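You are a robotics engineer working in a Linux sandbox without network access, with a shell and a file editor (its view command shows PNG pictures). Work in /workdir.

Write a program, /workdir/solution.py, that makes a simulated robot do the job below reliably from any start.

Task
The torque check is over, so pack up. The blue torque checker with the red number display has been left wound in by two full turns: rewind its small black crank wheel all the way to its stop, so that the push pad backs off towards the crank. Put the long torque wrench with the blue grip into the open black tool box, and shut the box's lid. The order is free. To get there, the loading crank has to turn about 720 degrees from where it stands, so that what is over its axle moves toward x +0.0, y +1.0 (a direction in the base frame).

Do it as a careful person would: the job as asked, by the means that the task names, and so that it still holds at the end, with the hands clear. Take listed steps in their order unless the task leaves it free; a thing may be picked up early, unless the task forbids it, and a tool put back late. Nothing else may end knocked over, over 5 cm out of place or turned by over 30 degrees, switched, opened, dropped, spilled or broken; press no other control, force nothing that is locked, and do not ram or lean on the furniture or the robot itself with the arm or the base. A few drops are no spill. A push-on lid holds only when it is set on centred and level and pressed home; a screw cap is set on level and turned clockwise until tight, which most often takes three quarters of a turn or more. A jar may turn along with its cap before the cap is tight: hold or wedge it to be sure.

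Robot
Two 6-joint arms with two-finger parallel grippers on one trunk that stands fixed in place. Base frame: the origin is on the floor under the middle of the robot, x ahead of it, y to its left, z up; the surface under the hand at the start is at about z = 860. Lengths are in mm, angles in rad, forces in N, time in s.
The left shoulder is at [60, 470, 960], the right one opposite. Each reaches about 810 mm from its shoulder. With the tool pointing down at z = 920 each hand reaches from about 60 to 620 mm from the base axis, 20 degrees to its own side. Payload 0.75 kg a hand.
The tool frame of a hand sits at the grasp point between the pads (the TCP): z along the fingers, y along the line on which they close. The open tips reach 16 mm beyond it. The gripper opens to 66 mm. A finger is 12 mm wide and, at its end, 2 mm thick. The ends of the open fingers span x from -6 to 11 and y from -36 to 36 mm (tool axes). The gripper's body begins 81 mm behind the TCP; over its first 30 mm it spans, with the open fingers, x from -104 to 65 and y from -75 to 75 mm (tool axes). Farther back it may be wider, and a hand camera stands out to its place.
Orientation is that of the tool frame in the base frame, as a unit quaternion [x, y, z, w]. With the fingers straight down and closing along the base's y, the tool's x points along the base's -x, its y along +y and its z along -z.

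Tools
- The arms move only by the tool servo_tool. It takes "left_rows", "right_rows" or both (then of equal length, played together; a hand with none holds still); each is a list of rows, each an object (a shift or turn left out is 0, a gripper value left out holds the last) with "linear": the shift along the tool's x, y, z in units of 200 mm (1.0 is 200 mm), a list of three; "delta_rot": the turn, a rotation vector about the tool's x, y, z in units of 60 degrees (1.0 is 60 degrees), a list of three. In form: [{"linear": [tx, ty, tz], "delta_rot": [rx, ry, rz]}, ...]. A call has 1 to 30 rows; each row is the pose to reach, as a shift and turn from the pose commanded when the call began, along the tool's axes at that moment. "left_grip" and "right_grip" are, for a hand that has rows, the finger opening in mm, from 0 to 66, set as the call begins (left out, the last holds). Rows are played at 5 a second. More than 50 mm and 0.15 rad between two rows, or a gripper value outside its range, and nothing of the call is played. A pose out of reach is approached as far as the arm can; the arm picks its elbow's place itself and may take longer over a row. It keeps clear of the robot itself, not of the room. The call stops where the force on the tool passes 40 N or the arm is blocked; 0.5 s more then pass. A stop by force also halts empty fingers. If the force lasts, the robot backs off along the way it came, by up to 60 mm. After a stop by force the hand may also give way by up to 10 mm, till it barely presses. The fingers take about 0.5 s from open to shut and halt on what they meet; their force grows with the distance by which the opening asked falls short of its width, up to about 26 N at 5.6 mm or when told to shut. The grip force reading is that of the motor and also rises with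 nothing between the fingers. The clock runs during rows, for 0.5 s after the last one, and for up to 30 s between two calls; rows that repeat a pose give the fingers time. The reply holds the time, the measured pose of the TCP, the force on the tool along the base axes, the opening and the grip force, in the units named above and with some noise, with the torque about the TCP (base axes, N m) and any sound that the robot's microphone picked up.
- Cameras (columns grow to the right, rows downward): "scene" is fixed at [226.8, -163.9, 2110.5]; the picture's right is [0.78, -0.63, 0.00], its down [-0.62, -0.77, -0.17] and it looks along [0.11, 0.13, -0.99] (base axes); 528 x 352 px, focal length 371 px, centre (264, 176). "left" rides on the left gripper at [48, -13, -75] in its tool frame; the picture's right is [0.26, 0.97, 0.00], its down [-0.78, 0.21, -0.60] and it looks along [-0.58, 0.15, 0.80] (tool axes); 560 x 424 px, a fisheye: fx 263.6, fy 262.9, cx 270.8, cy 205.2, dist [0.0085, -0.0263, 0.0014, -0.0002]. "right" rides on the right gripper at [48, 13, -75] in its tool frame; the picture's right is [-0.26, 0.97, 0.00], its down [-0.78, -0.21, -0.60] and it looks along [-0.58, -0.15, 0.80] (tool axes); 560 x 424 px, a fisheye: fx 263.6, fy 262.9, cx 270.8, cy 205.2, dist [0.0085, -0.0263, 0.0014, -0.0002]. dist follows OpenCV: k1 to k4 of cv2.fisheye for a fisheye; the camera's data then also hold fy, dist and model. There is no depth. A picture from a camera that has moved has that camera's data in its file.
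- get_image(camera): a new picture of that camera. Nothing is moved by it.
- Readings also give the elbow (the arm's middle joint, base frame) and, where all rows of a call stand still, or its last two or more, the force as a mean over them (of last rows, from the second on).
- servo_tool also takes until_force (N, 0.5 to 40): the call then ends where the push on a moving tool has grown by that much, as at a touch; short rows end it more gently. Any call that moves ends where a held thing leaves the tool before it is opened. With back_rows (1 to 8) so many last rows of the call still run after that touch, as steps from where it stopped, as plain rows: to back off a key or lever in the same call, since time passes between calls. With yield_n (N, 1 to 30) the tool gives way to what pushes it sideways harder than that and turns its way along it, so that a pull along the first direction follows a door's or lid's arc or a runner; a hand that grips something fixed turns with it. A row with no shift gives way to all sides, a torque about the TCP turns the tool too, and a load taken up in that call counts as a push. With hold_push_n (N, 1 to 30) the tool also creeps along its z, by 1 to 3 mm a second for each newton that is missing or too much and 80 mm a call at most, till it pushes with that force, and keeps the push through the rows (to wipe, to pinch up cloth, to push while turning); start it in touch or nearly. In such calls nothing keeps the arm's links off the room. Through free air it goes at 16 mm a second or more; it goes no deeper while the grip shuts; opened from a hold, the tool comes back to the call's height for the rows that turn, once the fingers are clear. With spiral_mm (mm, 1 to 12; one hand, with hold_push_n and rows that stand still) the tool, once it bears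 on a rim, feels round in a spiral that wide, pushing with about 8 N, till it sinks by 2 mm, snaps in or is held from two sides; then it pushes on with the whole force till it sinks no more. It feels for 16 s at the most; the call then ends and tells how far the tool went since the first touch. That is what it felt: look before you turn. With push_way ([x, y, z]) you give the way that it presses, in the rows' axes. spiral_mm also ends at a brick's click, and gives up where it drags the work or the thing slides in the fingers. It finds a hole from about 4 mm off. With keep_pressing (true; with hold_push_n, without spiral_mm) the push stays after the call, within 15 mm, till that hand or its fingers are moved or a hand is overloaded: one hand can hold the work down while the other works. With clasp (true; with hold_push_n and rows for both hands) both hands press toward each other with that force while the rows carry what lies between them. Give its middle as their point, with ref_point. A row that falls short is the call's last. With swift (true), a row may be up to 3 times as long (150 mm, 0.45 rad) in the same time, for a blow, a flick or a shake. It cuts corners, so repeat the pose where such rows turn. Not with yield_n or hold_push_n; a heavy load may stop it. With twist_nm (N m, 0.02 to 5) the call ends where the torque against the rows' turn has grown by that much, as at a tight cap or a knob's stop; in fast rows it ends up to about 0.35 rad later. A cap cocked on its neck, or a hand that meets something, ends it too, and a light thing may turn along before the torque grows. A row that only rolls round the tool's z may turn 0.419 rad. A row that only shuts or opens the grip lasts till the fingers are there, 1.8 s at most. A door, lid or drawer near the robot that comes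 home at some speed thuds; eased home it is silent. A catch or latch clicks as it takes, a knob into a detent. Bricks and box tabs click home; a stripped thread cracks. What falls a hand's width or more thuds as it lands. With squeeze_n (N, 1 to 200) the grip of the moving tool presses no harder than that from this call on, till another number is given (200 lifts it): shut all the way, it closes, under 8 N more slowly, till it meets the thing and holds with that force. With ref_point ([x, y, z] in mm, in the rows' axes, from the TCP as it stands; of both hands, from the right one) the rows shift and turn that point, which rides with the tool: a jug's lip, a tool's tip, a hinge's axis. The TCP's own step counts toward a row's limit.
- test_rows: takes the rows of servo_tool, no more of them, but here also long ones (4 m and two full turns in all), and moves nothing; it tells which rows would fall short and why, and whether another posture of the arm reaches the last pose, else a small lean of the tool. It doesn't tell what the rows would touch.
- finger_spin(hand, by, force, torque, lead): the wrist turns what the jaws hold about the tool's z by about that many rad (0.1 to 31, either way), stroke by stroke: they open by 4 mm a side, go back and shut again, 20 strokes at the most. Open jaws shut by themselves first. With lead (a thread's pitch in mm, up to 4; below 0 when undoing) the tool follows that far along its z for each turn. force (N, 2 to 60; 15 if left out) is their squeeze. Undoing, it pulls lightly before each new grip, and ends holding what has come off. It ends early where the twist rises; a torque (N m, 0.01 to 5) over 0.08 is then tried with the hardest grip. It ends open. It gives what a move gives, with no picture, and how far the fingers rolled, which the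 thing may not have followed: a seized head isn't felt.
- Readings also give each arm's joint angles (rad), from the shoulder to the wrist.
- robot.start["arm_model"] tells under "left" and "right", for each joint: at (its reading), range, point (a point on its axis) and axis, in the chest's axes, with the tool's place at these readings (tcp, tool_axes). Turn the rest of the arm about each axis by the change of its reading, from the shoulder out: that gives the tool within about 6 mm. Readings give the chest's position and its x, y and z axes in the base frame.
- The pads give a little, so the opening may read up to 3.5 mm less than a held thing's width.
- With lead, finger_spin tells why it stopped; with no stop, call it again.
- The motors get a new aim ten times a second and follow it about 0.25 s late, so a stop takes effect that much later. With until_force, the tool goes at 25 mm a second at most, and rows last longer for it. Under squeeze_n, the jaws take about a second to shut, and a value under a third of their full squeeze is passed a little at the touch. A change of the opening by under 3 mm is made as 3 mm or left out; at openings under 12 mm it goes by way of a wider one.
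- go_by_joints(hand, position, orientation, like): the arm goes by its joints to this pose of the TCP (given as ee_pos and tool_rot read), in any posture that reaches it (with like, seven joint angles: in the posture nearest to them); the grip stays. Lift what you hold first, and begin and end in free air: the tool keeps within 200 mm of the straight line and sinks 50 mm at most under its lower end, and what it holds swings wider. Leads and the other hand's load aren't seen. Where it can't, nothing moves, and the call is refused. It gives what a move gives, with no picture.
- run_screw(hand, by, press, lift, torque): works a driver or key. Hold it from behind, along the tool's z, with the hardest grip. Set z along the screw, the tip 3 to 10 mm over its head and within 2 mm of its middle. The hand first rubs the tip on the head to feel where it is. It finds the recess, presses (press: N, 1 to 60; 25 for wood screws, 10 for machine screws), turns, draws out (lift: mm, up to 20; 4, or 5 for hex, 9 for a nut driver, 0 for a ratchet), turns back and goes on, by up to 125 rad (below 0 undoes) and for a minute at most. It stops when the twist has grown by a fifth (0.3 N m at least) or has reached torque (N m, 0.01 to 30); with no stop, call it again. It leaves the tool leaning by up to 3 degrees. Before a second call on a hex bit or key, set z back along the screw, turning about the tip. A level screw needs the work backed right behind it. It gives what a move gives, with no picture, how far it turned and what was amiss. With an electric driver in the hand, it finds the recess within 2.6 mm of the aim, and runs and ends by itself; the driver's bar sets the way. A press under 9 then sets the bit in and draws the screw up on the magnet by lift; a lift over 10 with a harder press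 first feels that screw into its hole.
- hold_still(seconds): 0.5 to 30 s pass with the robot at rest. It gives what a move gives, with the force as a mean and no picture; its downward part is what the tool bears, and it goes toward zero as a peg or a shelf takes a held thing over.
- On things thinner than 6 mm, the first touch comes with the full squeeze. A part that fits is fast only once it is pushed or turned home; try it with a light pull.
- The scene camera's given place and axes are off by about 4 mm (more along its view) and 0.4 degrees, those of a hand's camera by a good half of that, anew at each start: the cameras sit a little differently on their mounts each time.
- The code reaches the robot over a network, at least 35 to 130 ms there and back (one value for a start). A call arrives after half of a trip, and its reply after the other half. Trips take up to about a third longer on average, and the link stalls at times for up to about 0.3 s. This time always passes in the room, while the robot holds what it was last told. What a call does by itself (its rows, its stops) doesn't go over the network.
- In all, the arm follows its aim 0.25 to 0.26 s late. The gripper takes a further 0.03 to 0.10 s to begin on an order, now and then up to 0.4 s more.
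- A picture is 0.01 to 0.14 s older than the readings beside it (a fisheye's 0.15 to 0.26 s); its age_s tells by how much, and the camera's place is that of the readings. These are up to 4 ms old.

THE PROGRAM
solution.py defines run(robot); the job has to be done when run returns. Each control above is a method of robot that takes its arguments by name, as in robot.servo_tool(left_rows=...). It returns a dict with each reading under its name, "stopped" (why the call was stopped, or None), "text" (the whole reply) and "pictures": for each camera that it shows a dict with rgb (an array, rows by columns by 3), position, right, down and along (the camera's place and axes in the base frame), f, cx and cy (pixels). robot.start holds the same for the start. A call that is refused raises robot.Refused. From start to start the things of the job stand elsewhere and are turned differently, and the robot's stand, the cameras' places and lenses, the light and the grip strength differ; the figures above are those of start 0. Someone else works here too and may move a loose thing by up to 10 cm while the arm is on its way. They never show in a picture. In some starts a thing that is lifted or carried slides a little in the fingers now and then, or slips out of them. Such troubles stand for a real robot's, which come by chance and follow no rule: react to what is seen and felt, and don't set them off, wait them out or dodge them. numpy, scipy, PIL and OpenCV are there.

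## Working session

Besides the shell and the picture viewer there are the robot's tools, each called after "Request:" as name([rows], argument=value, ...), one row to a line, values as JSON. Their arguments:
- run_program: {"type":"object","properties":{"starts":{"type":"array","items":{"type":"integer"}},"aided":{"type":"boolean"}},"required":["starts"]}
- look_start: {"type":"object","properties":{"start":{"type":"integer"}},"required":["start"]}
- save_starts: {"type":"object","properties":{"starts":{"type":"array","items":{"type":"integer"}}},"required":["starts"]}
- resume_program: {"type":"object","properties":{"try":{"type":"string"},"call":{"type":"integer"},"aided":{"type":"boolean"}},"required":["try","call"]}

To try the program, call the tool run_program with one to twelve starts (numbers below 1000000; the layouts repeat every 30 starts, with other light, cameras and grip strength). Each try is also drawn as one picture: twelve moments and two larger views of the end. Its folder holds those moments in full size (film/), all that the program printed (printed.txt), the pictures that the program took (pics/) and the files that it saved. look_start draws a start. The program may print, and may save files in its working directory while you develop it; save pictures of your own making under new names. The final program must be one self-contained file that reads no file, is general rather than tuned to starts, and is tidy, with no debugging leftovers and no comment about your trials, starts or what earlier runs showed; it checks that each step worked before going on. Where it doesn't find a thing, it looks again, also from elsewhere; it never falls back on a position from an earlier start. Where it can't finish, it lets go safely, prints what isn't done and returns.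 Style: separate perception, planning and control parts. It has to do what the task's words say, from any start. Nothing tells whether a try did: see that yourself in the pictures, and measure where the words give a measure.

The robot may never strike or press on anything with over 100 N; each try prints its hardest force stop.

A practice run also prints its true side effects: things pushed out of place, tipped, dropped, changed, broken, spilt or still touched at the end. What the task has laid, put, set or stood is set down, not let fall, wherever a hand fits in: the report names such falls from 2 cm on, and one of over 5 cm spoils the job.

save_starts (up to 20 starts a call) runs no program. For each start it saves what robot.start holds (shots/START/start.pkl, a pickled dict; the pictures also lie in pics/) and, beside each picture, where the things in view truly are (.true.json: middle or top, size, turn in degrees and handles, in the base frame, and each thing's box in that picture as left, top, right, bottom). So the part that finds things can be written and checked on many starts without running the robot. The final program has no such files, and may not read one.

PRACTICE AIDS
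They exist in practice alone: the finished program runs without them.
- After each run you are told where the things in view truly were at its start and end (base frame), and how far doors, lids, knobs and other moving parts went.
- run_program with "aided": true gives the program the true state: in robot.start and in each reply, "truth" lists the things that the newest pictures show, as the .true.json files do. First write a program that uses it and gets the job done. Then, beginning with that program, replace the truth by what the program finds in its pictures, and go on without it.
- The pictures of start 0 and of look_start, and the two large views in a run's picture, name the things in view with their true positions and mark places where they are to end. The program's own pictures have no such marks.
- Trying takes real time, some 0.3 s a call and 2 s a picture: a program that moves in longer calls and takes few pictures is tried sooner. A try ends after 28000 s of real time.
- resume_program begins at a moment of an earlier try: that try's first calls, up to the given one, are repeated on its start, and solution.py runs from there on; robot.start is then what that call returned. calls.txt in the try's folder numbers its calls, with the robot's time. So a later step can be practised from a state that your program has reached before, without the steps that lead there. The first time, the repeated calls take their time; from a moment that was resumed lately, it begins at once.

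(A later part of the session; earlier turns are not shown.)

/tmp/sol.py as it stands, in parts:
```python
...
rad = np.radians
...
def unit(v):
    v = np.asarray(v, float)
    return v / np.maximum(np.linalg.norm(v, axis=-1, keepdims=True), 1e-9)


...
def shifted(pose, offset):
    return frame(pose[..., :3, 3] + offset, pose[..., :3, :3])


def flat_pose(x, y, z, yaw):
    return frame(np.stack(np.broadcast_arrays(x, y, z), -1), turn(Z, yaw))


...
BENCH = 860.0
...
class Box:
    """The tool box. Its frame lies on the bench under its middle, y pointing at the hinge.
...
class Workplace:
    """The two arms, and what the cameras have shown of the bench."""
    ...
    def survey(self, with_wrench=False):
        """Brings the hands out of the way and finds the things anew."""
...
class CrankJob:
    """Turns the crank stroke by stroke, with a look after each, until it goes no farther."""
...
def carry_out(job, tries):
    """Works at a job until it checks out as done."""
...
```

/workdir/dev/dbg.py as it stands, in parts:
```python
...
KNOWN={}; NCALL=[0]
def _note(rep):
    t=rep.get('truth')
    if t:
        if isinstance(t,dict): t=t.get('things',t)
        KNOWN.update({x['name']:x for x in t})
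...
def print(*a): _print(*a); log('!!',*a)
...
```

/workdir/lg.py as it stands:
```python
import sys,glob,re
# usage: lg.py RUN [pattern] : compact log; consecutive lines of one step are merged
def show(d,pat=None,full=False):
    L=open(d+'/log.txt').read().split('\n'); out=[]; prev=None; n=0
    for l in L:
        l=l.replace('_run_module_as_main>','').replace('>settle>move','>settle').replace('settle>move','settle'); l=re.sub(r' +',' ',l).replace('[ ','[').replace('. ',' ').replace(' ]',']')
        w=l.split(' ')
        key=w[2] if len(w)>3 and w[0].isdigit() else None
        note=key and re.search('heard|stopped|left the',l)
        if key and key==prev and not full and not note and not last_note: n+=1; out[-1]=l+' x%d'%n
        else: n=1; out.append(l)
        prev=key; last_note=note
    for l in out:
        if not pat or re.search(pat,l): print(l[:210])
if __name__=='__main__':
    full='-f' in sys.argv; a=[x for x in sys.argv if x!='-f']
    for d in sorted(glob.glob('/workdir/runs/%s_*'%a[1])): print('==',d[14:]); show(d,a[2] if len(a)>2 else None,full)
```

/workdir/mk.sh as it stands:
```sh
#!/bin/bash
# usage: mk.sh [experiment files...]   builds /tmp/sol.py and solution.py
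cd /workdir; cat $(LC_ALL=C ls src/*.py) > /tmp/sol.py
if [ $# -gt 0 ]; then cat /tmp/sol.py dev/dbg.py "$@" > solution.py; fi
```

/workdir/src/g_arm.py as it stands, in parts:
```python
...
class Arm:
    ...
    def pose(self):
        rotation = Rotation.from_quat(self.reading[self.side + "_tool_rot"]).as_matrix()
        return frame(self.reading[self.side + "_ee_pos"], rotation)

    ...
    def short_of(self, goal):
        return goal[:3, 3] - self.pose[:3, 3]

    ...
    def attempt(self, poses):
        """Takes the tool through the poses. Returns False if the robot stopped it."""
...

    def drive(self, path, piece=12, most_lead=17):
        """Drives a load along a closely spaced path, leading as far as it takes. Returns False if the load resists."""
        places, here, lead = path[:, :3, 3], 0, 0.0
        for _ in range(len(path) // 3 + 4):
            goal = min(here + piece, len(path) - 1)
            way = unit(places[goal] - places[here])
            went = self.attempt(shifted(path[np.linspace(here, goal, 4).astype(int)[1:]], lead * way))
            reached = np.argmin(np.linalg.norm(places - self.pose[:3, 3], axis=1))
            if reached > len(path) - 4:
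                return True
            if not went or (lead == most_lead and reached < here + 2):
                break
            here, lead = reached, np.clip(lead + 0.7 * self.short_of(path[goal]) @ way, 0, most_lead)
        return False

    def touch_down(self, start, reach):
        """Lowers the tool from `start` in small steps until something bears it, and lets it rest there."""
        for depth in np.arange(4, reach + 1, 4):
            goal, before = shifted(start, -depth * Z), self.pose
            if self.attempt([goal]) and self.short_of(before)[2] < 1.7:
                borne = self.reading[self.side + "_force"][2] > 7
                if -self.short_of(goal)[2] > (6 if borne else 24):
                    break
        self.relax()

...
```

```bash
cd /workdir && python - <<'E'
p='src/g_arm.py'; s=open(p).read()
old=s[s.index("    def drive("):s.index("    def touch_down(")]
new='''    def drive(self, path, piece=12, most_lead=17):
        """Drives a load along a closely spaced path, leading as far as it takes. Returns False if the load resists.

        The joints' friction can cause a stop by force too, so it takes three of them in one place to count.
        """
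        places, here, lead, stops = path[:, :3, 3], 0, 0.0, 0
        for _ in range(len(path) // 3 + 4):
            goal = min(here + piece, len(path) - 1)
            way = unit(places[goal] - places[here])
            went = self.attempt(shifted(path[np.linspace(here, goal, 4).astype(int)[1:]], lead * way))
            reached = np.argmin(np.linalg.norm(places - self.pose[:3, 3], axis=1))
            if reached > len(path) - 4:
                return True
            stuck = reached < here + 2
            here, stops = reached, stops * stuck + (not went)
            if (stuck and lead == most_lead) or stops == 3 or not (went or "force" in self.reading["stopped"]):
                break
            if went:
                lead = np.clip(lead + 0.7 * self.short_of(path[goal]) @ way, 0, most_lead)
        return False

'''
s=s.replace(old,new); open(p,'w').write(s)
E
cat > dev/x_c2.py <<'E'
def run(robot):
    _note(robot.start); place=Workplace(robot); b=KNOWN['tool box']
    place.box=Box(flat_pose(*b['centre'][:2],BENCH,rad(b['yaw'])),0.0); place.survey()
    print(carry_out(CrankJob(place),8))
E
./mk.sh dev/x_c2.py; grep -n "plan_cranking" -B6 -A2 runs/053_start250/log.txt | head -12 | cut -c1-120; awk '$2>185 && $2<206' runs/053_start250/calls.txt
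```

```text
112-185 r press>move 7 [ 504.5 -220.5 1063.2] o0.0 F [6 3 7] e0.99  W[444, -73, 877] -104/0 p0 B[470, -84] 79 L2.0
113-186 r press 2 [ 503.8 -221.7 1061.7] o0.0 F [16  9  5] e1.02  W[444, -73, 877] -104/0 p0 B[470, -84] 79 L-0.0 heard:
114-188 r press>move 9 [ 502.5 -221.3 1092.8] o0.0 F [-16  -8 -10] e0.91  W[444, -73, 877] -104/0 p0 B[470, -84] 79 L-0.
115-194 r withdraw>travel>travel 26 [ 296.7 -467.5 1158.8] o0.0 F [10  2  7] e1.40  W[444, -73, 877] -104/0 p0 B[470, -8
116-  # find_box [465.1 -81.4 860. ] 78.9 lid 2 w135 q0.26  w87 q0.54  w87 q0.54 
117-  # find_checker [567.  375.2 915. ] -0.0  w246 q0.66 
118:  # plan_cranking 26 left [20. 90.]
119-200 l sight>grip 4 [ 300.1  470.1 1157.5] o66.0 F [0 0 0] e1.39  W[444, -73, 877] -104/0 p0 B[470, -84] 79 L-0.0
120-203 l sight>travel>travel 12 [ 524.7  406.8 1032.2] o66.0 F [-17   1  -6] e1.19  C0.0 peg[13.2 -6.8 88.9]
--
197-377 l stroke>move 14 [ 557.7  397.9 1014.4] o35.6 F [-2  0 -9] e0.85  C299.7 peg[25.6 31.4 97.2]
198-378 l sight>grip 4 [ 557.7  398.3 1016.3] o65.6 F [ 7 -1 -5] e0.85  C299.7 peg[25.5 31.8 98.9]
98 185.9 s servo_tool
99 188.3 s servo_tool
100 194.1 s servo_tool
101 194.2 s get_image
102 200.4 s servo_tool
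103 203.4 s servo_tool
104 203.4 s get_image
```

Request:
resume_program(try="053_start250", call=101, aided=true)

```text
start 250: the program ran to its end; ended at 485 s after 139 calls; force stops 3, the hardest at 40 N; side effects: none; picture: runs/054_start250/film.png
truly, at the start (base frame, mm): loading crank middle [558.0, 370.0, 919.0], turned to 720.0 degrees (shut 0.0, open 1080.0); torque wrench middle [546.0, -415.0, 873.0], turned -175.0 degrees; tool box middle [470.0, -84.0, 921.0], turned 79.0 degrees; tool box lid middle [299.0, -50.0, 1077.0], turned to 105.0 degrees (shut 0.0, open 105.0); tool battery middle [600.0, -493.0, 892.0], turned -90.0 degrees
truly, at the end (base frame, mm): loading crank middle [558.0, 370.0, 919.0], turned to -0.0 degrees (shut 0.0, open 1080.0); tool box middle [470.0, -84.0, 922.0], turned 79.0 degrees; tool box lid middle [471.0, -84.0, 1027.0], turned to -0.0 degrees (shut 0.0, open 105.0); tool battery middle [600.0, -493.0, 892.0], turned -90.0 degrees; torque checker screw nut middle [618.0, 370.0, 919.0], slid to -0.0 (shut -1.0, open 37.0); torque checker push pad middle [650.0, 370.0, 919.0], slid to -0.0 (shut 0.0, open 26.0)
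truly, parts that move: loading crank turns from 0 (shut) to 1080 (open) degrees: 720 at the start, -0 to 720 on the way, -0 at the end; tool box lid turns from 0 (shut) to 105 (open) degrees: 105 at the start, -0 to 105 on the way, -0 at the end; thirty millimetre black bolt drawer slides from 0 (shut) to 126 (open) mm: 0 at the start, 0 to 0 on the way, 0 at the end; twelve millimetre black bolt drawer slides from 0 (shut) to 126 (open) mm: 0 at the start, 0 to 0 on the way, 0 at the end; thirty-five millimetre black bolt drawer slides from 0 (shut) to 126 (open) mm: 0 at the start, 0 to 0 on the way, 0 at the end; twelve millimetre brass bolt drawer slides from 0 (shut) to 126 (open) mm: 0 at the start, 0 to 0 on the way, 0 at the end; sixteen millimetre black bolt drawer slides from 0 (shut) to 126 (open) mm: 0 at the start, 0 to 0 on the way, 0 at the end; sixteen millimetre brass bolt drawer slides from 0 (shut) to 126 (open) mm: 0 at the start, 0 to 0 on the way, 0 at the end
True
```

```bash
cd /workdir && python lg.py 054 "drive|sight_crank|!!" | cut -c1-140
```

```text
== 054_start250
 # sight_crank [569.1 367.2 908.7] a0 true [570.0, 370.0, 915.0] w180 q0.57 [569.1 367.22 908.71 -0 0.09 0.01 -0.05]
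221 l stroke>drive 3 [522.5 385.8 919.9] o0.0 F [3 -1 10] e1.46 C81.7 peg[-18 -5.6 -5.8] x5
 # sight_crank [566.2 367.3 911.3] a94 true [570.0, 370.0, 915.0] w183 q0.57 [566.24 367.33 911.33 -0 0.1 0.01 -0.07]
252 l stroke>drive 3 [557 403.8 925] o13.0 F [13 -2 12] e1.10 C189.6 peg[21.7 30.4 55.8] x6
 # sight_crank [564.9 366.9 911.7] a-168 true [570.0, 370.0, 915.0] w182 q0.58 [564.94 366.86 911.72 -0 0.1 0 -0.07]
285 l stroke>drive 3 [557.1 404.7 926] o13.0 F [8 -2 13] e1.10 C295.6 peg[64.4 29.2 19.2] x6
 # sight_crank [564.5 366.6 911.6] a-60 true [570.0, 370.0, 915.0] w181 q0.57 [564.46 366.64 911.6 -0 0.1 0 -0.07]
317 l stroke>drive 3 [557.1 405.6 924.8] o13.2 F [10 0 12] e1.11 C362.5 peg[40.8 29.1 -12.6] x4
 # sight_crank [565.1 367 910.8] a2 true [570.0, 370.0, 915.0] w180 q0.58 [565.13 366.97 910.8 -0 0.1 0.01 -0.06]
345 l stroke>drive 3 [518.8 384.5 924.4] o0.0 F [4 -2 9] e1.47 C433.2 peg[-18.1 -9.3 -5.7] x5
 # sight_crank [565.1 367.3 910.5] a74 true [570.0, 370.0, 915.0] w180 q0.56 [565.15 367.29 910.47 -0 0.1 0.01 -0.07]
370 l stroke>drive 4 [557.8 355.1 945.8] o12.8 F [13 -7 -11] e1.02 C451.7 peg[-57.4 31.6 12.4]
371 l stroke>drive 3 [557.9 360.9 947.9] o12.5 F [-4 2 -3] e1.03 C461.2 peg[-53.7 32.1 22] stopped in row 3 (left hand): the force on the to
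372 l stroke>drive 4 [557.7 364.6 948.7] o12.8 F [-4 2 -1] e1.04 C467.6 peg[-51.2 31.9 27.9] stopped in row 4 (left hand): the force on the 
374 l stroke>drive 4 [557.4 371.6 949.6] o12.8 F [3 -1 -1] e1.04 C478.2 peg[-45.1 32 37.4] stopped in row 4 (left hand): the force on the to
378 l stroke>drive 3 [556.8 403.5 924.4] o13.2 F [11 -3 12] e1.12 C544.3 peg[18.7 31.1 53.6] x4
 # sight_crank [565.5 367 910.4] a-176 true [570.0, 370.0, 915.0] w179 q0.58 [565.51 367 910.41 -0 0.1 0.01 -0.06]
412 l stroke>drive 3 [556.9 406 924.9] o13.2 F [10 0 13] e1.11 C650.1 peg[65.6 29.6 21.8] x6
 # sight_crank [565.2 366.8 910.8] a-58 true [570.0, 370.0, 915.0] w182 q0.57 [565.23 366.85 910.83 -0 0.1 0.01 -0.07]
443 l stroke>drive 3 [557 402.5 923.8] o13.0 F [12 -2 13] e1.11 C714.9 peg[43 28.9 -12.6] x4
 # sight_crank [564.7 367 910.8] a-4 true [570.0, 370.0, 915.0] w183 q0.57 [564.72 366.97 910.77 -0 0.1 0.01 -0.07]
470 l stroke>drive 3 [514.2 355.4 951.9] o0.0 F [11 -18 20] e1.45 C720.0 peg[-14.6 -12.9 -1.6] x5
 # sight_crank [565.3 368 910.6] a0 true [570.0, 370.0, 915.0] w182 q0.58 [565.33 368.01 910.58 -0 0.11 0.01 -0.07]
!! True
```

```bash
cd /workdir && python dev/t_lint.py; ./mk.sh; awk 'length>120' /tmp/sol.py | wc -l; cp /tmp/sol.py solution.py; wc -l solution.py; python -c "import solution"; grep -n "dbg\|truth\|open(" solution.py | head
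```

```text
unused: ['_', '__init__', 'run']
unused local solids {'values'}
unused local solids {'values'}
0
1828 solution.py
127:    def is_open(self):
```

Request:
run_program(starts=[245,251])

```text
start 245: the program ran to its end; ended at 595 s after 247 calls; force stops 20, the hardest at 40 N; side effects: none; picture: runs/055_start245/film.png
truly, at the start (base frame, mm): loading crank middle [558.0, 420.0, 919.0], turned to 720.0 degrees (shut 0.0, open 1080.0); torque wrench middle [514.0, -233.0, 873.0], turned -168.0 degrees; tool box middle [464.0, 134.0, 921.0], turned -103.0 degrees; tool box lid middle [634.0, 94.0, 1077.0], turned to 105.0 degrees (shut 0.0, open 105.0); tool battery middle [600.0, -341.0, 892.0], turned -90.0 degrees; red rag middle [503.0, -701.0, 861.0], its own corners [[374.0, -638.0, 861.0], [436.0, -825.0, 862.0], [625.0, -763.0, 861.0], [563.0, -576.0, 861.0]], 100% lying open; torque checker push pad middle [674.0, 420.0, 919.0], slid to -0.0 (shut 0.0, open 26.0)
truly, at the end (base frame, mm): loading crank middle [558.0, 420.0, 919.0], turned to 0.0 degrees (shut 0.0, open 1080.0); tool box middle [463.0, 134.0, 922.0], turned -103.0 degrees; tool box lid middle [462.0, 134.0, 1027.0], turned to -0.0 degrees (shut 0.0, open 105.0); torque checker screw nut middle [619.0, 420.0, 919.0], slid to 0.0 (shut -1.0, open 37.0); tool battery middle [600.0, -341.0, 892.0], turned -90.0 degrees; torque checker push pad middle [650.0, 420.0, 919.0], slid to -0.0 (shut 0.0, open 26.0); red rag middle [503.0, -701.0, 861.0], its own corners [[374.0, -638.0, 861.0], [436.0, -825.0, 862.0], [625.0, -763.0, 861.0], [563.0, -576.0, 861.0]], 100% lying open
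truly, parts that move: loading crank turns from 0 (shut) to 1080 (open) degrees: 720 at the start, -0 to 720 on the way, 0 at the end; tool box lid turns from 0 (shut) to 105 (open) degrees: 105 at the start, -0 to 105 on the way, -0 at the end; torque checker push pad slides from 0 (shut) to 26 (open) mm: -0 at the start, -0 to -0 on the way, -0 at the end; thirty millimetre black bolt drawer slides from 0 (shut) to 126 (open) mm: 0 at the start, 0 to 0 on the way, 0 at the end; twelve millimetre black bolt drawer slides from 0 (shut) to 126 (open) mm: 0 at the start, 0 to 0 on the way, 0 at the end; twelve millimetre brass bolt drawer slides from 0 (shut) to 126 (open) mm: 0 at the start, 0 to 0 on the way, 0 at the end; thirty millimetre stainless bolt drawer slides from 0 (shut) to 126 (open) mm: 0 at the start, 0 to 0 on the way, 0 at the end; sixteen millimetre brass bolt drawer slides from 0 (shut) to 126 (open) mm: 0 at the start, 0 to 0 on the way, 0 at the end
Trouble: the wrench is not where it was
Trouble: the right arm was stopped: stopped in row 4 (right hand): the force on the tool passed its limit at 40 N (the readings are from after the stop); the commanded pose is now the measured one
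Trouble: the right arm was stopped: stopped in row 5 (right hand): the force on the tool passed its limit at 40 N (the readings are from after the stop); the commanded pose is now the measured one
Trouble: the right arm was stopped: stopped in row 5 (right hand): the force on the tool passed its limit at 40 N (the readings are from after the stop); the commanded pose is now the measured one
Trouble: the right arm was stopped: stopped in row 6 (right hand): the force on the tool passed its limit at 40 N (the readings are from after the stop); the commanded pose is now the measured one
Trouble: the right arm was stopped: stopped in row 5 (right hand): the force on the tool passed its limit at 40 N (the readings are from after the stop); the commanded pose is now the measured one
Trouble: there is no free way for the arm
Trouble: there is no free way for the arm
Trouble: there is no free way for the arm
Trouble: there is no free way for the arm
Trouble: there is no free way for the arm
Trouble: there is no free way for the arm
Trouble: there is no free way for the arm
All done.

start 251: the program ran to its end; ended at 461 s after 234 calls; force stops 0; side effects: none; picture: runs/055_start251/film.png
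truly, at the start (base frame, mm): loading crank middle [458.0, 420.0, 919.0], turned to 720.0 degrees (shut 0.0, open 1080.0); torque wrench middle [399.0, -293.0, 873.0], turned 100.0 degrees; tool box middle [319.0, 112.0, 921.0], turned 89.0 degrees; tool box lid middle [144.0, 114.0, 1077.0], turned to 105.0 degrees (shut 0.0, open 105.0); torque checker push pad middle [574.0, 420.0, 919.0], slid to -0.0 (shut 0.0, open 26.0); tool battery middle [500.0, -308.0, 892.0], turned -90.0 degrees; red rag middle [403.0, -701.0, 861.0], its own corners [[274.0, -638.0, 861.0], [336.0, -825.0, 862.0], [525.0, -763.0, 861.0], [463.0, -576.0, 861.0]], 100% lying open
truly, at the end (base frame, mm): loading crank middle [458.0, 420.0, 919.0], turned to 0.0 degrees (shut 0.0, open 1080.0); tool box middle [319.0, 112.0, 922.0], turned 89.0 degrees; tool box lid middle [320.0, 112.0, 1027.0], turned to -0.0 degrees (shut 0.0, open 105.0); torque checker screw nut middle [519.0, 420.0, 919.0], slid to 0.0 (shut -1.0, open 37.0); torque checker push pad middle [550.0, 420.0, 919.0], slid to -0.0 (shut 0.0, open 26.0); tool battery middle [500.0, -308.0, 892.0], turned -90.0 degrees; red rag middle [403.0, -701.0, 861.0], its own corners [[274.0, -638.0, 861.0], [336.0, -825.0, 862.0], [525.0, -763.0, 861.0], [463.0, -576.0, 861.0]], 100% lying open
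truly, parts that move: loading crank turns from 0 (shut) to 1080 (open) degrees: 720 at the start, -0 to 720 on the way, 0 at the end; tool box lid turns from 0 (shut) to 105 (open) degrees: 105 at the start, -0 to 105 on the way, -0 at the end; torque checker push pad slides from 0 (shut) to 26 (open) mm: -0 at the start, -0 to -0 on the way, -0 at the end; battery charger power switch turns from 0 (shut) to 90 (open) degrees: 0 at the start, 0 to 0 on the way, 0 at the end; thirty millimetre black bolt drawer slides from 0 (shut) to 126 (open) mm: 0 at the start, 0 to 0 on the way, 0 at the end; twelve millimetre black bolt drawer slides from 0 (shut) to 126 (open) mm: 0 at the start, 0 to 0 on the way, 0 at the end; twelve millimetre brass bolt drawer slides from 0 (shut) to 126 (open) mm: 0 at the start, 0 to 0 on the way, 0 at the end; thirty millimetre stainless bolt drawer slides from 0 (shut) to 126 (open) mm: 0 at the start, 0 to 0 on the way, 0 at the end
All done.
```

View /workdir/runs/055_start245/film.png

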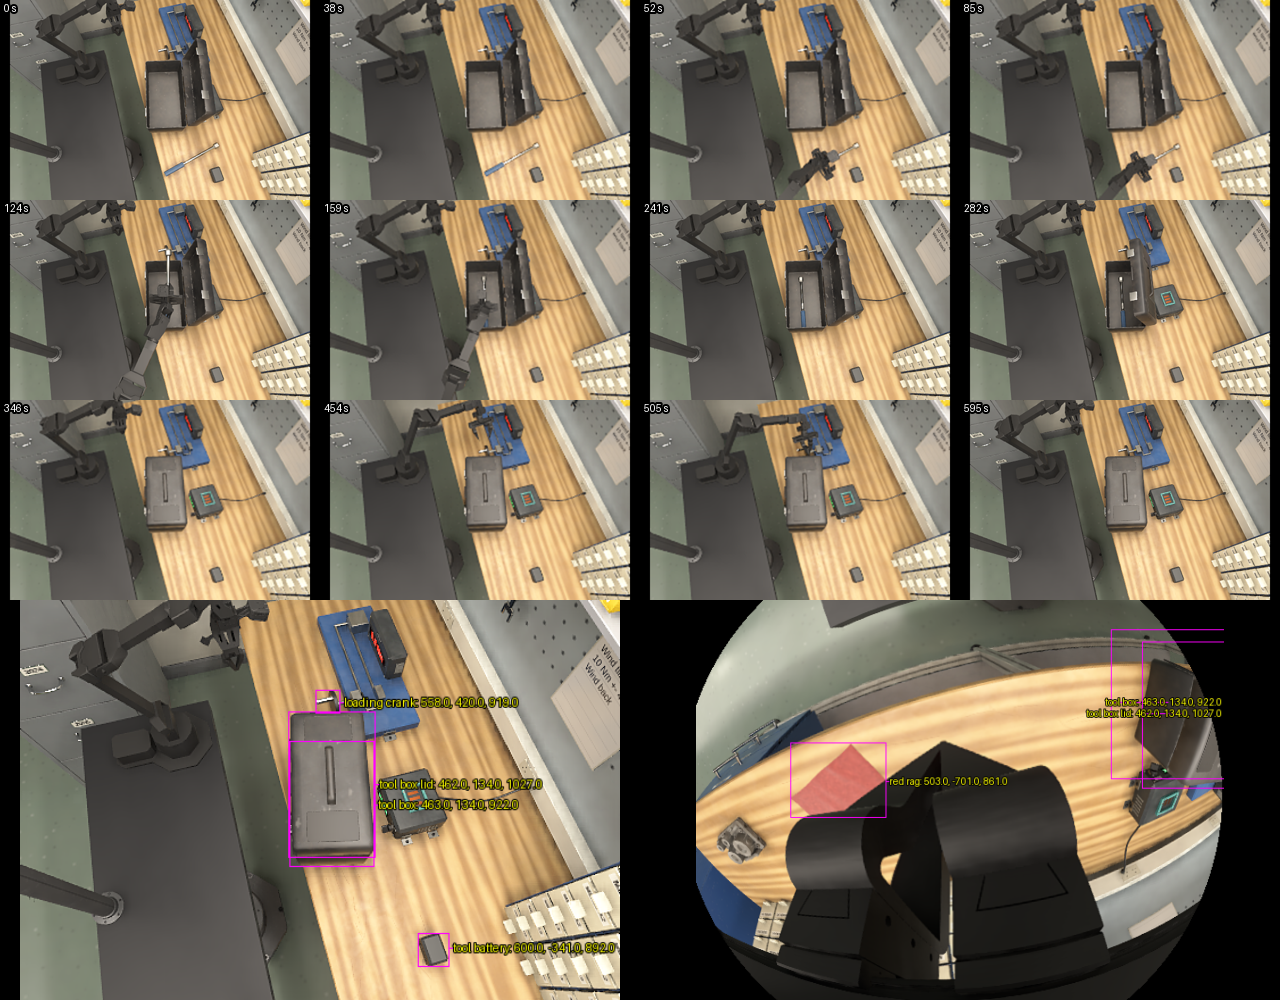

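```bash
cd /workdir && ls runs/055_start245 runs/055_start245/pics | head -80; sed -n 1,110p runs/055_start245/calls.txt | cut -c1-220
```

```text
runs/055_start245:
calls.txt
film
film.png
pics
printed.txt
solution.py

runs/055_start245/pics:
000_left.json
000_left.png
000_right.json
000_right.png
000_scene.json
000_scene.png
001_scene.json
001_scene.png
005_scene.json
005_scene.png
008_scene.json
008_scene.png
012_scene.json
012_scene.png
015_scene.json
015_scene.png
016_right.json
016_right.png
074_right.json
074_right.png
076_right.json
076_right.png
082_scene.json
082_scene.png
122_scene.json
122_scene.png
123_scene.json
123_scene.png
131_scene.json
131_scene.png
134_scene.json
134_scene.png
136_scene.json
136_scene.png
144_scene.json
144_scene.png
146_scene.json
146_scene.png
148_scene.json
148_scene.png
152_scene.json
152_scene.png
161_scene.json
161_scene.png
164_left.json
164_left.png
178_left.json
178_left.png
198_left.json
198_left.png
218_left.json
218_left.png
233_left.json
233_left.png
251_left.json
251_left.png
269_left.json
269_left.png
282_left.json
282_left.png
1 0.1 s get_image
2 12.3 s servo_tool
3 15.7 s servo_tool
4 15.9 s get_image
5 22.9 s servo_tool
6 23.0 s get_image
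7 37.5 s servo_tool
8 40.8 s servo_tool
9 40.9 s get_image
10 46.0 s servo_tool
11 46.2 s get_image
12 50.1 s get_image
13 51.6 s servo_tool
14 53.2 s servo_tool
15 54.5 s servo_tool
16 55.3 s servo_tool
17 56.1 s servo_tool
18 56.9 s servo_tool
19 57.7 s servo_tool
20 58.5 s servo_tool
21 59.4 s servo_tool
22 60.2 s servo_tool
23 61.0 s servo_tool
24 62.6 s servo_tool
25 63.5 s servo_tool
26 64.3 s servo_tool
27 65.1 s servo_tool
28 66.7 s servo_tool
29 68.3 s servo_tool
30 69.8 s servo_tool
31 71.4 s servo_tool
32 72.2 s servo_tool
33 73.0 s servo_tool
34 73.8 s servo_tool
35 74.7 s servo_tool
36 76.4 s servo_tool
37 78.0 s servo_tool
38 79.0 s servo_tool
39 80.4 s servo_tool
40 81.2 s servo_tool
41 82.0 s servo_tool
42 82.8 s servo_tool
43 83.6 s servo_tool
44 85.3 s servo_tool
45 86.9 s servo_tool
46 87.9 s servo_tool
47 89.5 s servo_tool
48 90.3 s servo_tool
49 91.2 s servo_tool
50 92.0 s servo_tool
51 93.7 s servo_tool
52 95.3 s servo_tool
53 96.7 s servo_tool
54 98.3 s servo_tool
55 99.2 s servo_tool
56 100.0 s servo_tool
57 101.0 s servo_tool
58 101.8 s servo_tool
59 103.4 s servo_tool
60 103.6 s get_image
61 106.7 s servo_tool
62 106.8 s get_image
63 113.8 s servo_tool
64 120.4 s servo_tool
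65 123.7 s servo_tool
66 123.8 s get_image
67 133.1 s servo_tool
68 137.1 s servo_tool
69 139.2 s servo_tool
70 140.4 s servo_tool
71 141.7 s servo_tool
72 143.0 s servo_tool
73 144.3 s servo_tool
74 145.5 s servo_tool
75 146.8 s servo_tool
76 148.2 s servo_tool
77 149.4 s servo_tool
78 151.5 s servo_tool
79 152.8 s servo_tool
80 158.7 s servo_tool
81 160.1 s servo_tool
82 166.2 s servo_tool
83 167.7 s servo_tool
84 173.5 s servo_tool
85 175.2 s servo_tool
86 180.7 s servo_tool
87 182.3 s servo_tool
88 211.2 s servo_tool
89 212.0 s servo_tool
90 212.8 s servo_tool
91 214.1 s servo_tool
92 215.7 s servo_tool
93 217.1 s servo_tool
94 219.7 s servo_tool
95 226.6 s servo_tool
96 233.2 s servo_tool
97 234.8 s servo_tool
98 234.9 s get_image
99 241.1 s get_image
100 247.8 s servo_tool
101 254.5 s servo_tool
102 258.6 s servo_tool
103 259.6 s servo_tool
104 260.4 s servo_tool
105 261.3 s servo_tool
106 261.4 s get_image
107 270.7 s servo_tool
108 271.9 s servo_tool
109 272.1 s get_image
110 281.7 s servo_tool
```

```bash
cd /workdir && ls src dev; wc -l src/*.py; cat mk.sh; cat runs/055_start245/printed.txt; sed -n 110,250p runs/055_start245/calls.txt | awk '{printf "%s:%s%s ", $1,$2,substr($4,1,1)}'
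```

```text
dev:
cam.py
dbg.py
kin.py
lib0.py
mk_carry.py
none.py
offl.py
scenes.py
t_161.py
t_189.py
t_215.py
t_215b.py
t_278.py
t_41.py
t_a.py
t_b.py
t_bend.py
t_blank.py
t_box.py
t_boxq.py
t_c.py
t_cal.py
t_cal2.py
t_cal3.py
t_cal4.py
t_carry.py
t_chk.py
t_col.py
t_crank.py
t_d.py
t_dbg.py
t_find.py
t_find2.py
t_grey.py
t_grey2.py
t_half.py
t_held.py
t_held2.py
t_held3.py
t_held4.py
t_held5.py
t_held6.py
t_in.py
t_in2.py
t_lag.py
t_lint.py
t_look.py
t_look2.py
t_marg.py
t_off.py
t_phantom.py
t_pl5.py
t_pl9.py
t_plan.py
t_probe.py
t_rand.py
t_reg.py
t_shut.py
t_shut2.py
t_shut3.py
t_shut4.py
t_sight.py
t_slip.py
t_still.py
t_tight.py
t_weak.py
t_wr.py
t_x.py
t_x2.py
t_zoom.py
x_back.py
x_bal.py
x_c2.py
x_crank.py
x_fr.py
x_fr2.py
x_hold.py
x_in.py
x_lay.py
x_lid.py
x_near.py
x_rim.py
x_shut.py
x_views.py

src:
a_geometry.py
b_things.py
c_perception.py
cc_models.py
cd_finders.py
d_planning.py
e_plan_jobs.py
g_arm.py
h_task.py
   94 src/a_geometry.py
  114 src/b_things.py
  258 src/c_perception.py
  125 src/cc_models.py
  194 src/cd_finders.py
  207 src/d_planning.py
  213 src/e_plan_jobs.py
  166 src/g_arm.py
  457 src/h_task.py
 1828 total
#!/bin/bash
# usage: mk.sh [experiment files...]   builds /tmp/sol.py and solution.py
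cd /workdir; cat $(LC_ALL=C ls src/*.py) > /tmp/sol.py
if [ $# -gt 0 ]; then cat /tmp/sol.py dev/dbg.py "$@" > solution.py; fi
Trouble: the wrench is not where it was
Trouble: the right arm was stopped: stopped in row 4 (right hand): the force on the tool passed its limit at 40 N (the readings are from after the stop); the commanded pose is now the measured one
Trouble: the right arm was stopped: stopped in row 5 (right hand): the force on the tool passed its limit at 40 N (the readings are from after the stop); the commanded pose is now the measured one
Trouble: the right arm was stopped: stopped in row 5 (right hand): the force on the tool passed its limit at 40 N (the readings are from after the stop); the commanded pose is now the measured one
Trouble: the right arm was stopped: stopped in row 6 (right hand): the force on the tool passed its limit at 40 N (the readings are from after the stop); the commanded pose is now the measured one
Trouble: the right arm was stopped: stopped in row 5 (right hand): the force on the tool passed its limit at 40 N (the readings are from after the stop); the commanded pose is now the measured one
Trouble: there is no free way for the arm
Trouble: there is no free way for the arm
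Trouble: there is no free way for the arm
Trouble: there is no free way for the arm
Trouble: there is no free way for the arm
Trouble: there is no free way for the arm
Trouble: there is no free way for the arm
All done.
110:281.7s 111:281.8g 112:288.3s 113:295.0s 114:296.0s 115:296.9s 116:297.7s 117:298.5s 118:298.6g 119:306.1s 120:306.2g 121:313.2s 122:313.3g 123:320.2s 124:326.9s 125:327.9s 126:328.0g 127:332.6s 128:333.9s 129:334.9s 130:336.1s 131:339.3s 132:346.0s 133:347.0s 134:347.2g 135:353.9s 136:357.3s 137:357.4g 138:363.2s 139:366.5s 140:368.5s 141:369.8s 142:371.1s 143:372.3s 144:373.5s 145:374.7s 146:375.6s 147:377.4s 148:379.2s 149:382.5s 150:382.6g 151:388.5s 152:393.6s 153:397.0s 154:398.0s 155:398.8s 156:401.2s 157:402.4s 158:403.7s 159:404.9s 160:406.1s 161:407.3s 162:408.6s 163:409.6s 164:411.2s 165:414.6s 166:416.2s 167:420.9s 168:421.1g 169:426.6s 170:431.5s 171:434.9s 172:435.7s 173:438.1s 174:439.3s 175:440.5s 176:441.8s 177:443.2s 178:444.5s 179:445.7s 180:446.9s 181:447.7s 182:449.4s 183:452.6s 184:454.2s 185:458.7s 186:458.8g 187:465.3s 188:468.9s 189:471.1s 190:472.3s 191:473.6s 192:474.8s 193:476.0s 194:477.2s 195:478.4s 196:479.2s 197:481.1s 198:482.9s 199:486.0s 200:486.1g 201:492.3s 202:497.4s 203:500.8s 204:503.2s 205:504.9s 206:506.1s 207:507.3s 208:508.5s 209:509.9s 210:511.1s 211:512.4s 212:513.2s 213:514.9s 214:518.3s 215:519.9s 216:524.4s 217:524.5g 218:530.9s 219:535.8s 220:539.2s 221:541.6s 222:542.8s 223:544.1s 224:545.4s 225:546.6s 226:548.0s 227:549.2s 228:550.4s 229:551.4s 230:553.0s 231:556.0s 232:557.6s 233:562.1s 234:562.2g 235:568.8s 236:572.3s 237:574.5s 238:575.7s 239:576.9s 240:578.1s 241:579.3s 242:580.3s 243:582.1s 244:583.9s 245:587.2s 246:587.3g 247:594.8s 
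```

```bash
cd /workdir && grep -n "^def \|^class \|^    def " solution.py
```

```text
17:class Trouble(Exception):
25:def unit(v):
30:def wrap(angle):
34:def frame(position=(0, 0, 0), rotation=np.eye(3)):
42:def spin(vector):
48:def turn(axis, angle):
53:def rotation_vector(rotation):
57:def carry(pose, points):
62:def shifted(pose, offset):
66:def flat_pose(x, y, z, yaw):
70:def heading(pose):
74:def pose_line(start, end, step, step_turn=0.08):
83:def pose_way(corners, step, step_turn=0.08):
89:def lattice(*axes):
104:def blocks(pose, *extents):
111:class Box:
127:    def is_open(self):
130:    def lid_pose(self, angle=None):
133:    def solids(self):
142:    def holds(self, points):
148:class Wrench:
155:    def ends(self):
158:    def solids(self):
164:class Checker:
181:    def peg(cls, angle, x):
185:    def solids(self, with_crank=True):
190:    def surroundings(self):
198:def solids_of(*things):
203:def alike(one, other):
220:def marks(at, along, out, shade, weight=1.0, faces=0, radius=0, depth=25):
232:def edge(start, end, out, shade, count, **options):
238:def rod(start, end, radius, shade, count, **options):
243:def rod_end(middle, radius, facing, shade, count, with_face=True, **options):
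251:def block_outline(extent, shade, spacing, rounding=0.0, **options):
263:def patch_outline(middle, half_a, half_b, shade, counts, **options):
270:def crosses(eye, points, solids, spheres):
282:def white_balanced(rgb):
291:class View:
295:    def __init__(self, picture, robot_spheres):
307:    def pixels(self, points):
319:    def shows(self, column, row):
327:    def sample(self, shade, column, row, blur):
333:    def look_up(self, layer, points):
339:    def flanks(self, poses, outline, reach):
352:    def agreement(self, poses, outline, reach):
359:    def misses(self, poses, outline, reach):
371:    def unhidden(self, pose, outline, solids):
379:class Fit:
386:    def merit(self):
390:def tally(view, poses, outlines, reach):
400:def likely_guesses(view, model, guesses, spacing, count):
414:def visible_outlines(view, model, values):
419:def rated(view, model, values):
424:def close_in(view, model, guess, spread, reaches):
441:def snap(view, model, guess, spread, start):
456:def best_fit(view, model, guesses, spread):
471:class OpenBoxModel:
475:    def __init__(self):
491:    def thing(values):
495:    def poses(self, values):
499:    def solids(self, values):
503:class ShutBoxModel:
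507:    def __init__(self):
515:    def thing(values):
519:    def poses(self, values):
522:    def solids(self, values):
526:class WrenchModel:
532:    def __init__(self, chrome, around=(), base=np.eye(4)):
541:    def thing(self, values):
544:    def poses(self, values):
547:    def solids(self, values):
551:class CheckerModel:
554:    def __init__(self, around):
567:    def thing(values):
570:    def poses(self, values):
573:    def solids(self, values):
578:class Askew:
581:    def __init__(self, model, tool):
584:    def skew(self, values):
587:    def poses(self, values):
590:    def solids(self, values):
599:def bench_guesses(view, layer, probes, suits, step, step_turn):
608:def grey_layer(view):
612:def box_values(box):
616:def fit_shut_box(view, last, guesses, spacing):
625:def find_box(view, last=None):
643:def find_checker(view, around):
652:def find_wrench(view, box, around, last=None):
674:def find_clutter(view, known):
691:def free_slides(view, wrench, box):
718:def align_view(view, tool, box):
728:def sight_crank(view, tool, checker, around):
742:def peg_angle(view, pose):
753:def sight_lying_wrench(view, wrench, chrome):
768:def held_wrench_droop(before, after, wrench):
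780:def held_wrench_offset(view, wrench, around):
792:class Kinematics:
800:    def __init__(self, model, chest):
809:    def links(self, q):
817:    def pose(self, q):
820:    def joints(self, pose):
834:    def elbow_bend(self, q):
837:    def slack(self, q):
851:def finger_spheres(opening):
857:def hand_spheres(opening, tips):
862:def wrench_spheres(in_hand):
868:def arm_spheres(kin, q, hand):
878:def arm_solids(kin, q):
889:def sphere_gaps(kin, q, hand, solids):
901:def room(kin, poses, hand, solids):
919:def joint_line(start, end, step=0.05):
923:def plan_route(kin, start, goal, hand, solids):
930:    def free(q, wanted):
942:    def grow(tree, target, wanted):
951:    def straightened(way, wanted):
977:def hand_attitudes(tilts):
983:def plan_lookout(kins, spot, solids):
1001:def wrench_grasp(flip, pitch, roll, along=Wrench.BALANCE):
1007:def way_to_grip(grasp):
1013:def awkwardness(pitch, roll):
1017:def rising(poses, heights):
1022:def standing(solids):
1027:def grasp_room(kin, paths, solids):
1034:def unrolled(in_hand):
1041:def plan_lifting(kin, wrench, grasp, solids):
1053:def plan_placing(kin, box, in_hand, solids, start):
1077:def rated_grasps(kin, wrench, solids):
1092:def plan_pick(kins, wrench, box, solids):
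1102:def plan_sliding(kins, wrench, box, solids, shifts):
1123:def resting_on_lid(spots, rotations):
1133:def lid_stroke(box, spot, rotations, angles):
1140:def plan_tipping(kins, joints, box, solids):
1158:def plan_pressing(kins, joints, box, solids, inset):
1174:def crank_lookout(checker, lean):
1180:def crank_stroke(checker, lean, roll, peg):
1196:def plan_cranking(kins, checker, solids):
1215:class Arm:
1226:    def __init__(self, robot, side):
1236:    def pose(self):
1241:    def joints(self):
1245:    def bend(self):
1249:    def is_loaded(self):
1253:    def opening(self):
1256:    def short_of(self, goal):
1259:    def _play(self, commands, **options):
1274:    def attempt(self, poses):
1286:    def paced(self, start, goal):
1292:    def follow(self, poses):
1304:    def rest_of(self, poses):
1309:    def back_out(self, way):
1313:    def move(self, goal, step=20):
1316:    def settle(self, goal, step=20, within=3):
1327:    def travel(self, goal, solids):
1333:    def drive(self, path, piece=12, most_lead=17):
1354:    def touch_down(self, start, reach):
1364:    def relax(self):
1369:    def grip(self, opening, squeeze=200):
1378:class Workplace:
1382:    def __init__(self, robot):
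1390:    def joints(self):
1394:    def clicks(self):
1397:    def view(self, camera):
1409:    def search(self, name, find, landmark=None):
1427:    def survey(self, with_wrench=False):
1439:    def casts_doubt(self, known, seen):
1446:    def box_has_moved(self, view):
1454:    def obstacles(self, *things):
1461:    def travel(self, arm, goal):
1465:    def withdraw(self):
1472:def chosen(plan, what):
1480:class WrenchJob:
1485:    def __init__(self, place):
1490:    def is_done(self):
1498:    def work(self):
1517:    def check_hold(self, arm, by_shaft=False):
1523:    def check_still(self):
1532:    def approach(self, arm, grasp):
1544:    def come_down(self, arm, hold):
1551:    def pinch(self, arm):
1556:    def regrip(self, arm, hold):
1561:    def leave(self, arm):
1565:    def slide(self, arm, grasp, shift):
1575:    def take(self, arm, grasp):
1588:    def feel_for_grip(self, arm, along, aim):
1603:    def lift(self, arm, in_hand, shifts):
1617:    def carry_over_box(self, arm, in_hand):
1632:    def reach_out(self, arm, goal):
1641:    def lay_in_box(self, arm, path):
1650:    def set_down(self, arm, start, reach, opening):
1656:    def carriers(self):
1663:    def put_back(self, arm):
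1670:    def give_up(self):
1678:class LidJob:
1682:    def __init__(self, place):
1686:    def is_done(self):
1690:    def work(self):
1696:    def reach_for(self, what, planner, *details):
1708:    def tip(self):
1719:    def press(self):
1731:class CrankJob:
1737:    def __init__(self, place):
1741:    def is_done(self):
1745:    def work(self):
1764:    def sight(self, arm, lookout):
1778:    def stroke(self, arm, pinch, path):
1798:def reporting(robot):
1806:def carry_out(job, tries):
1817:def run(robot):
```

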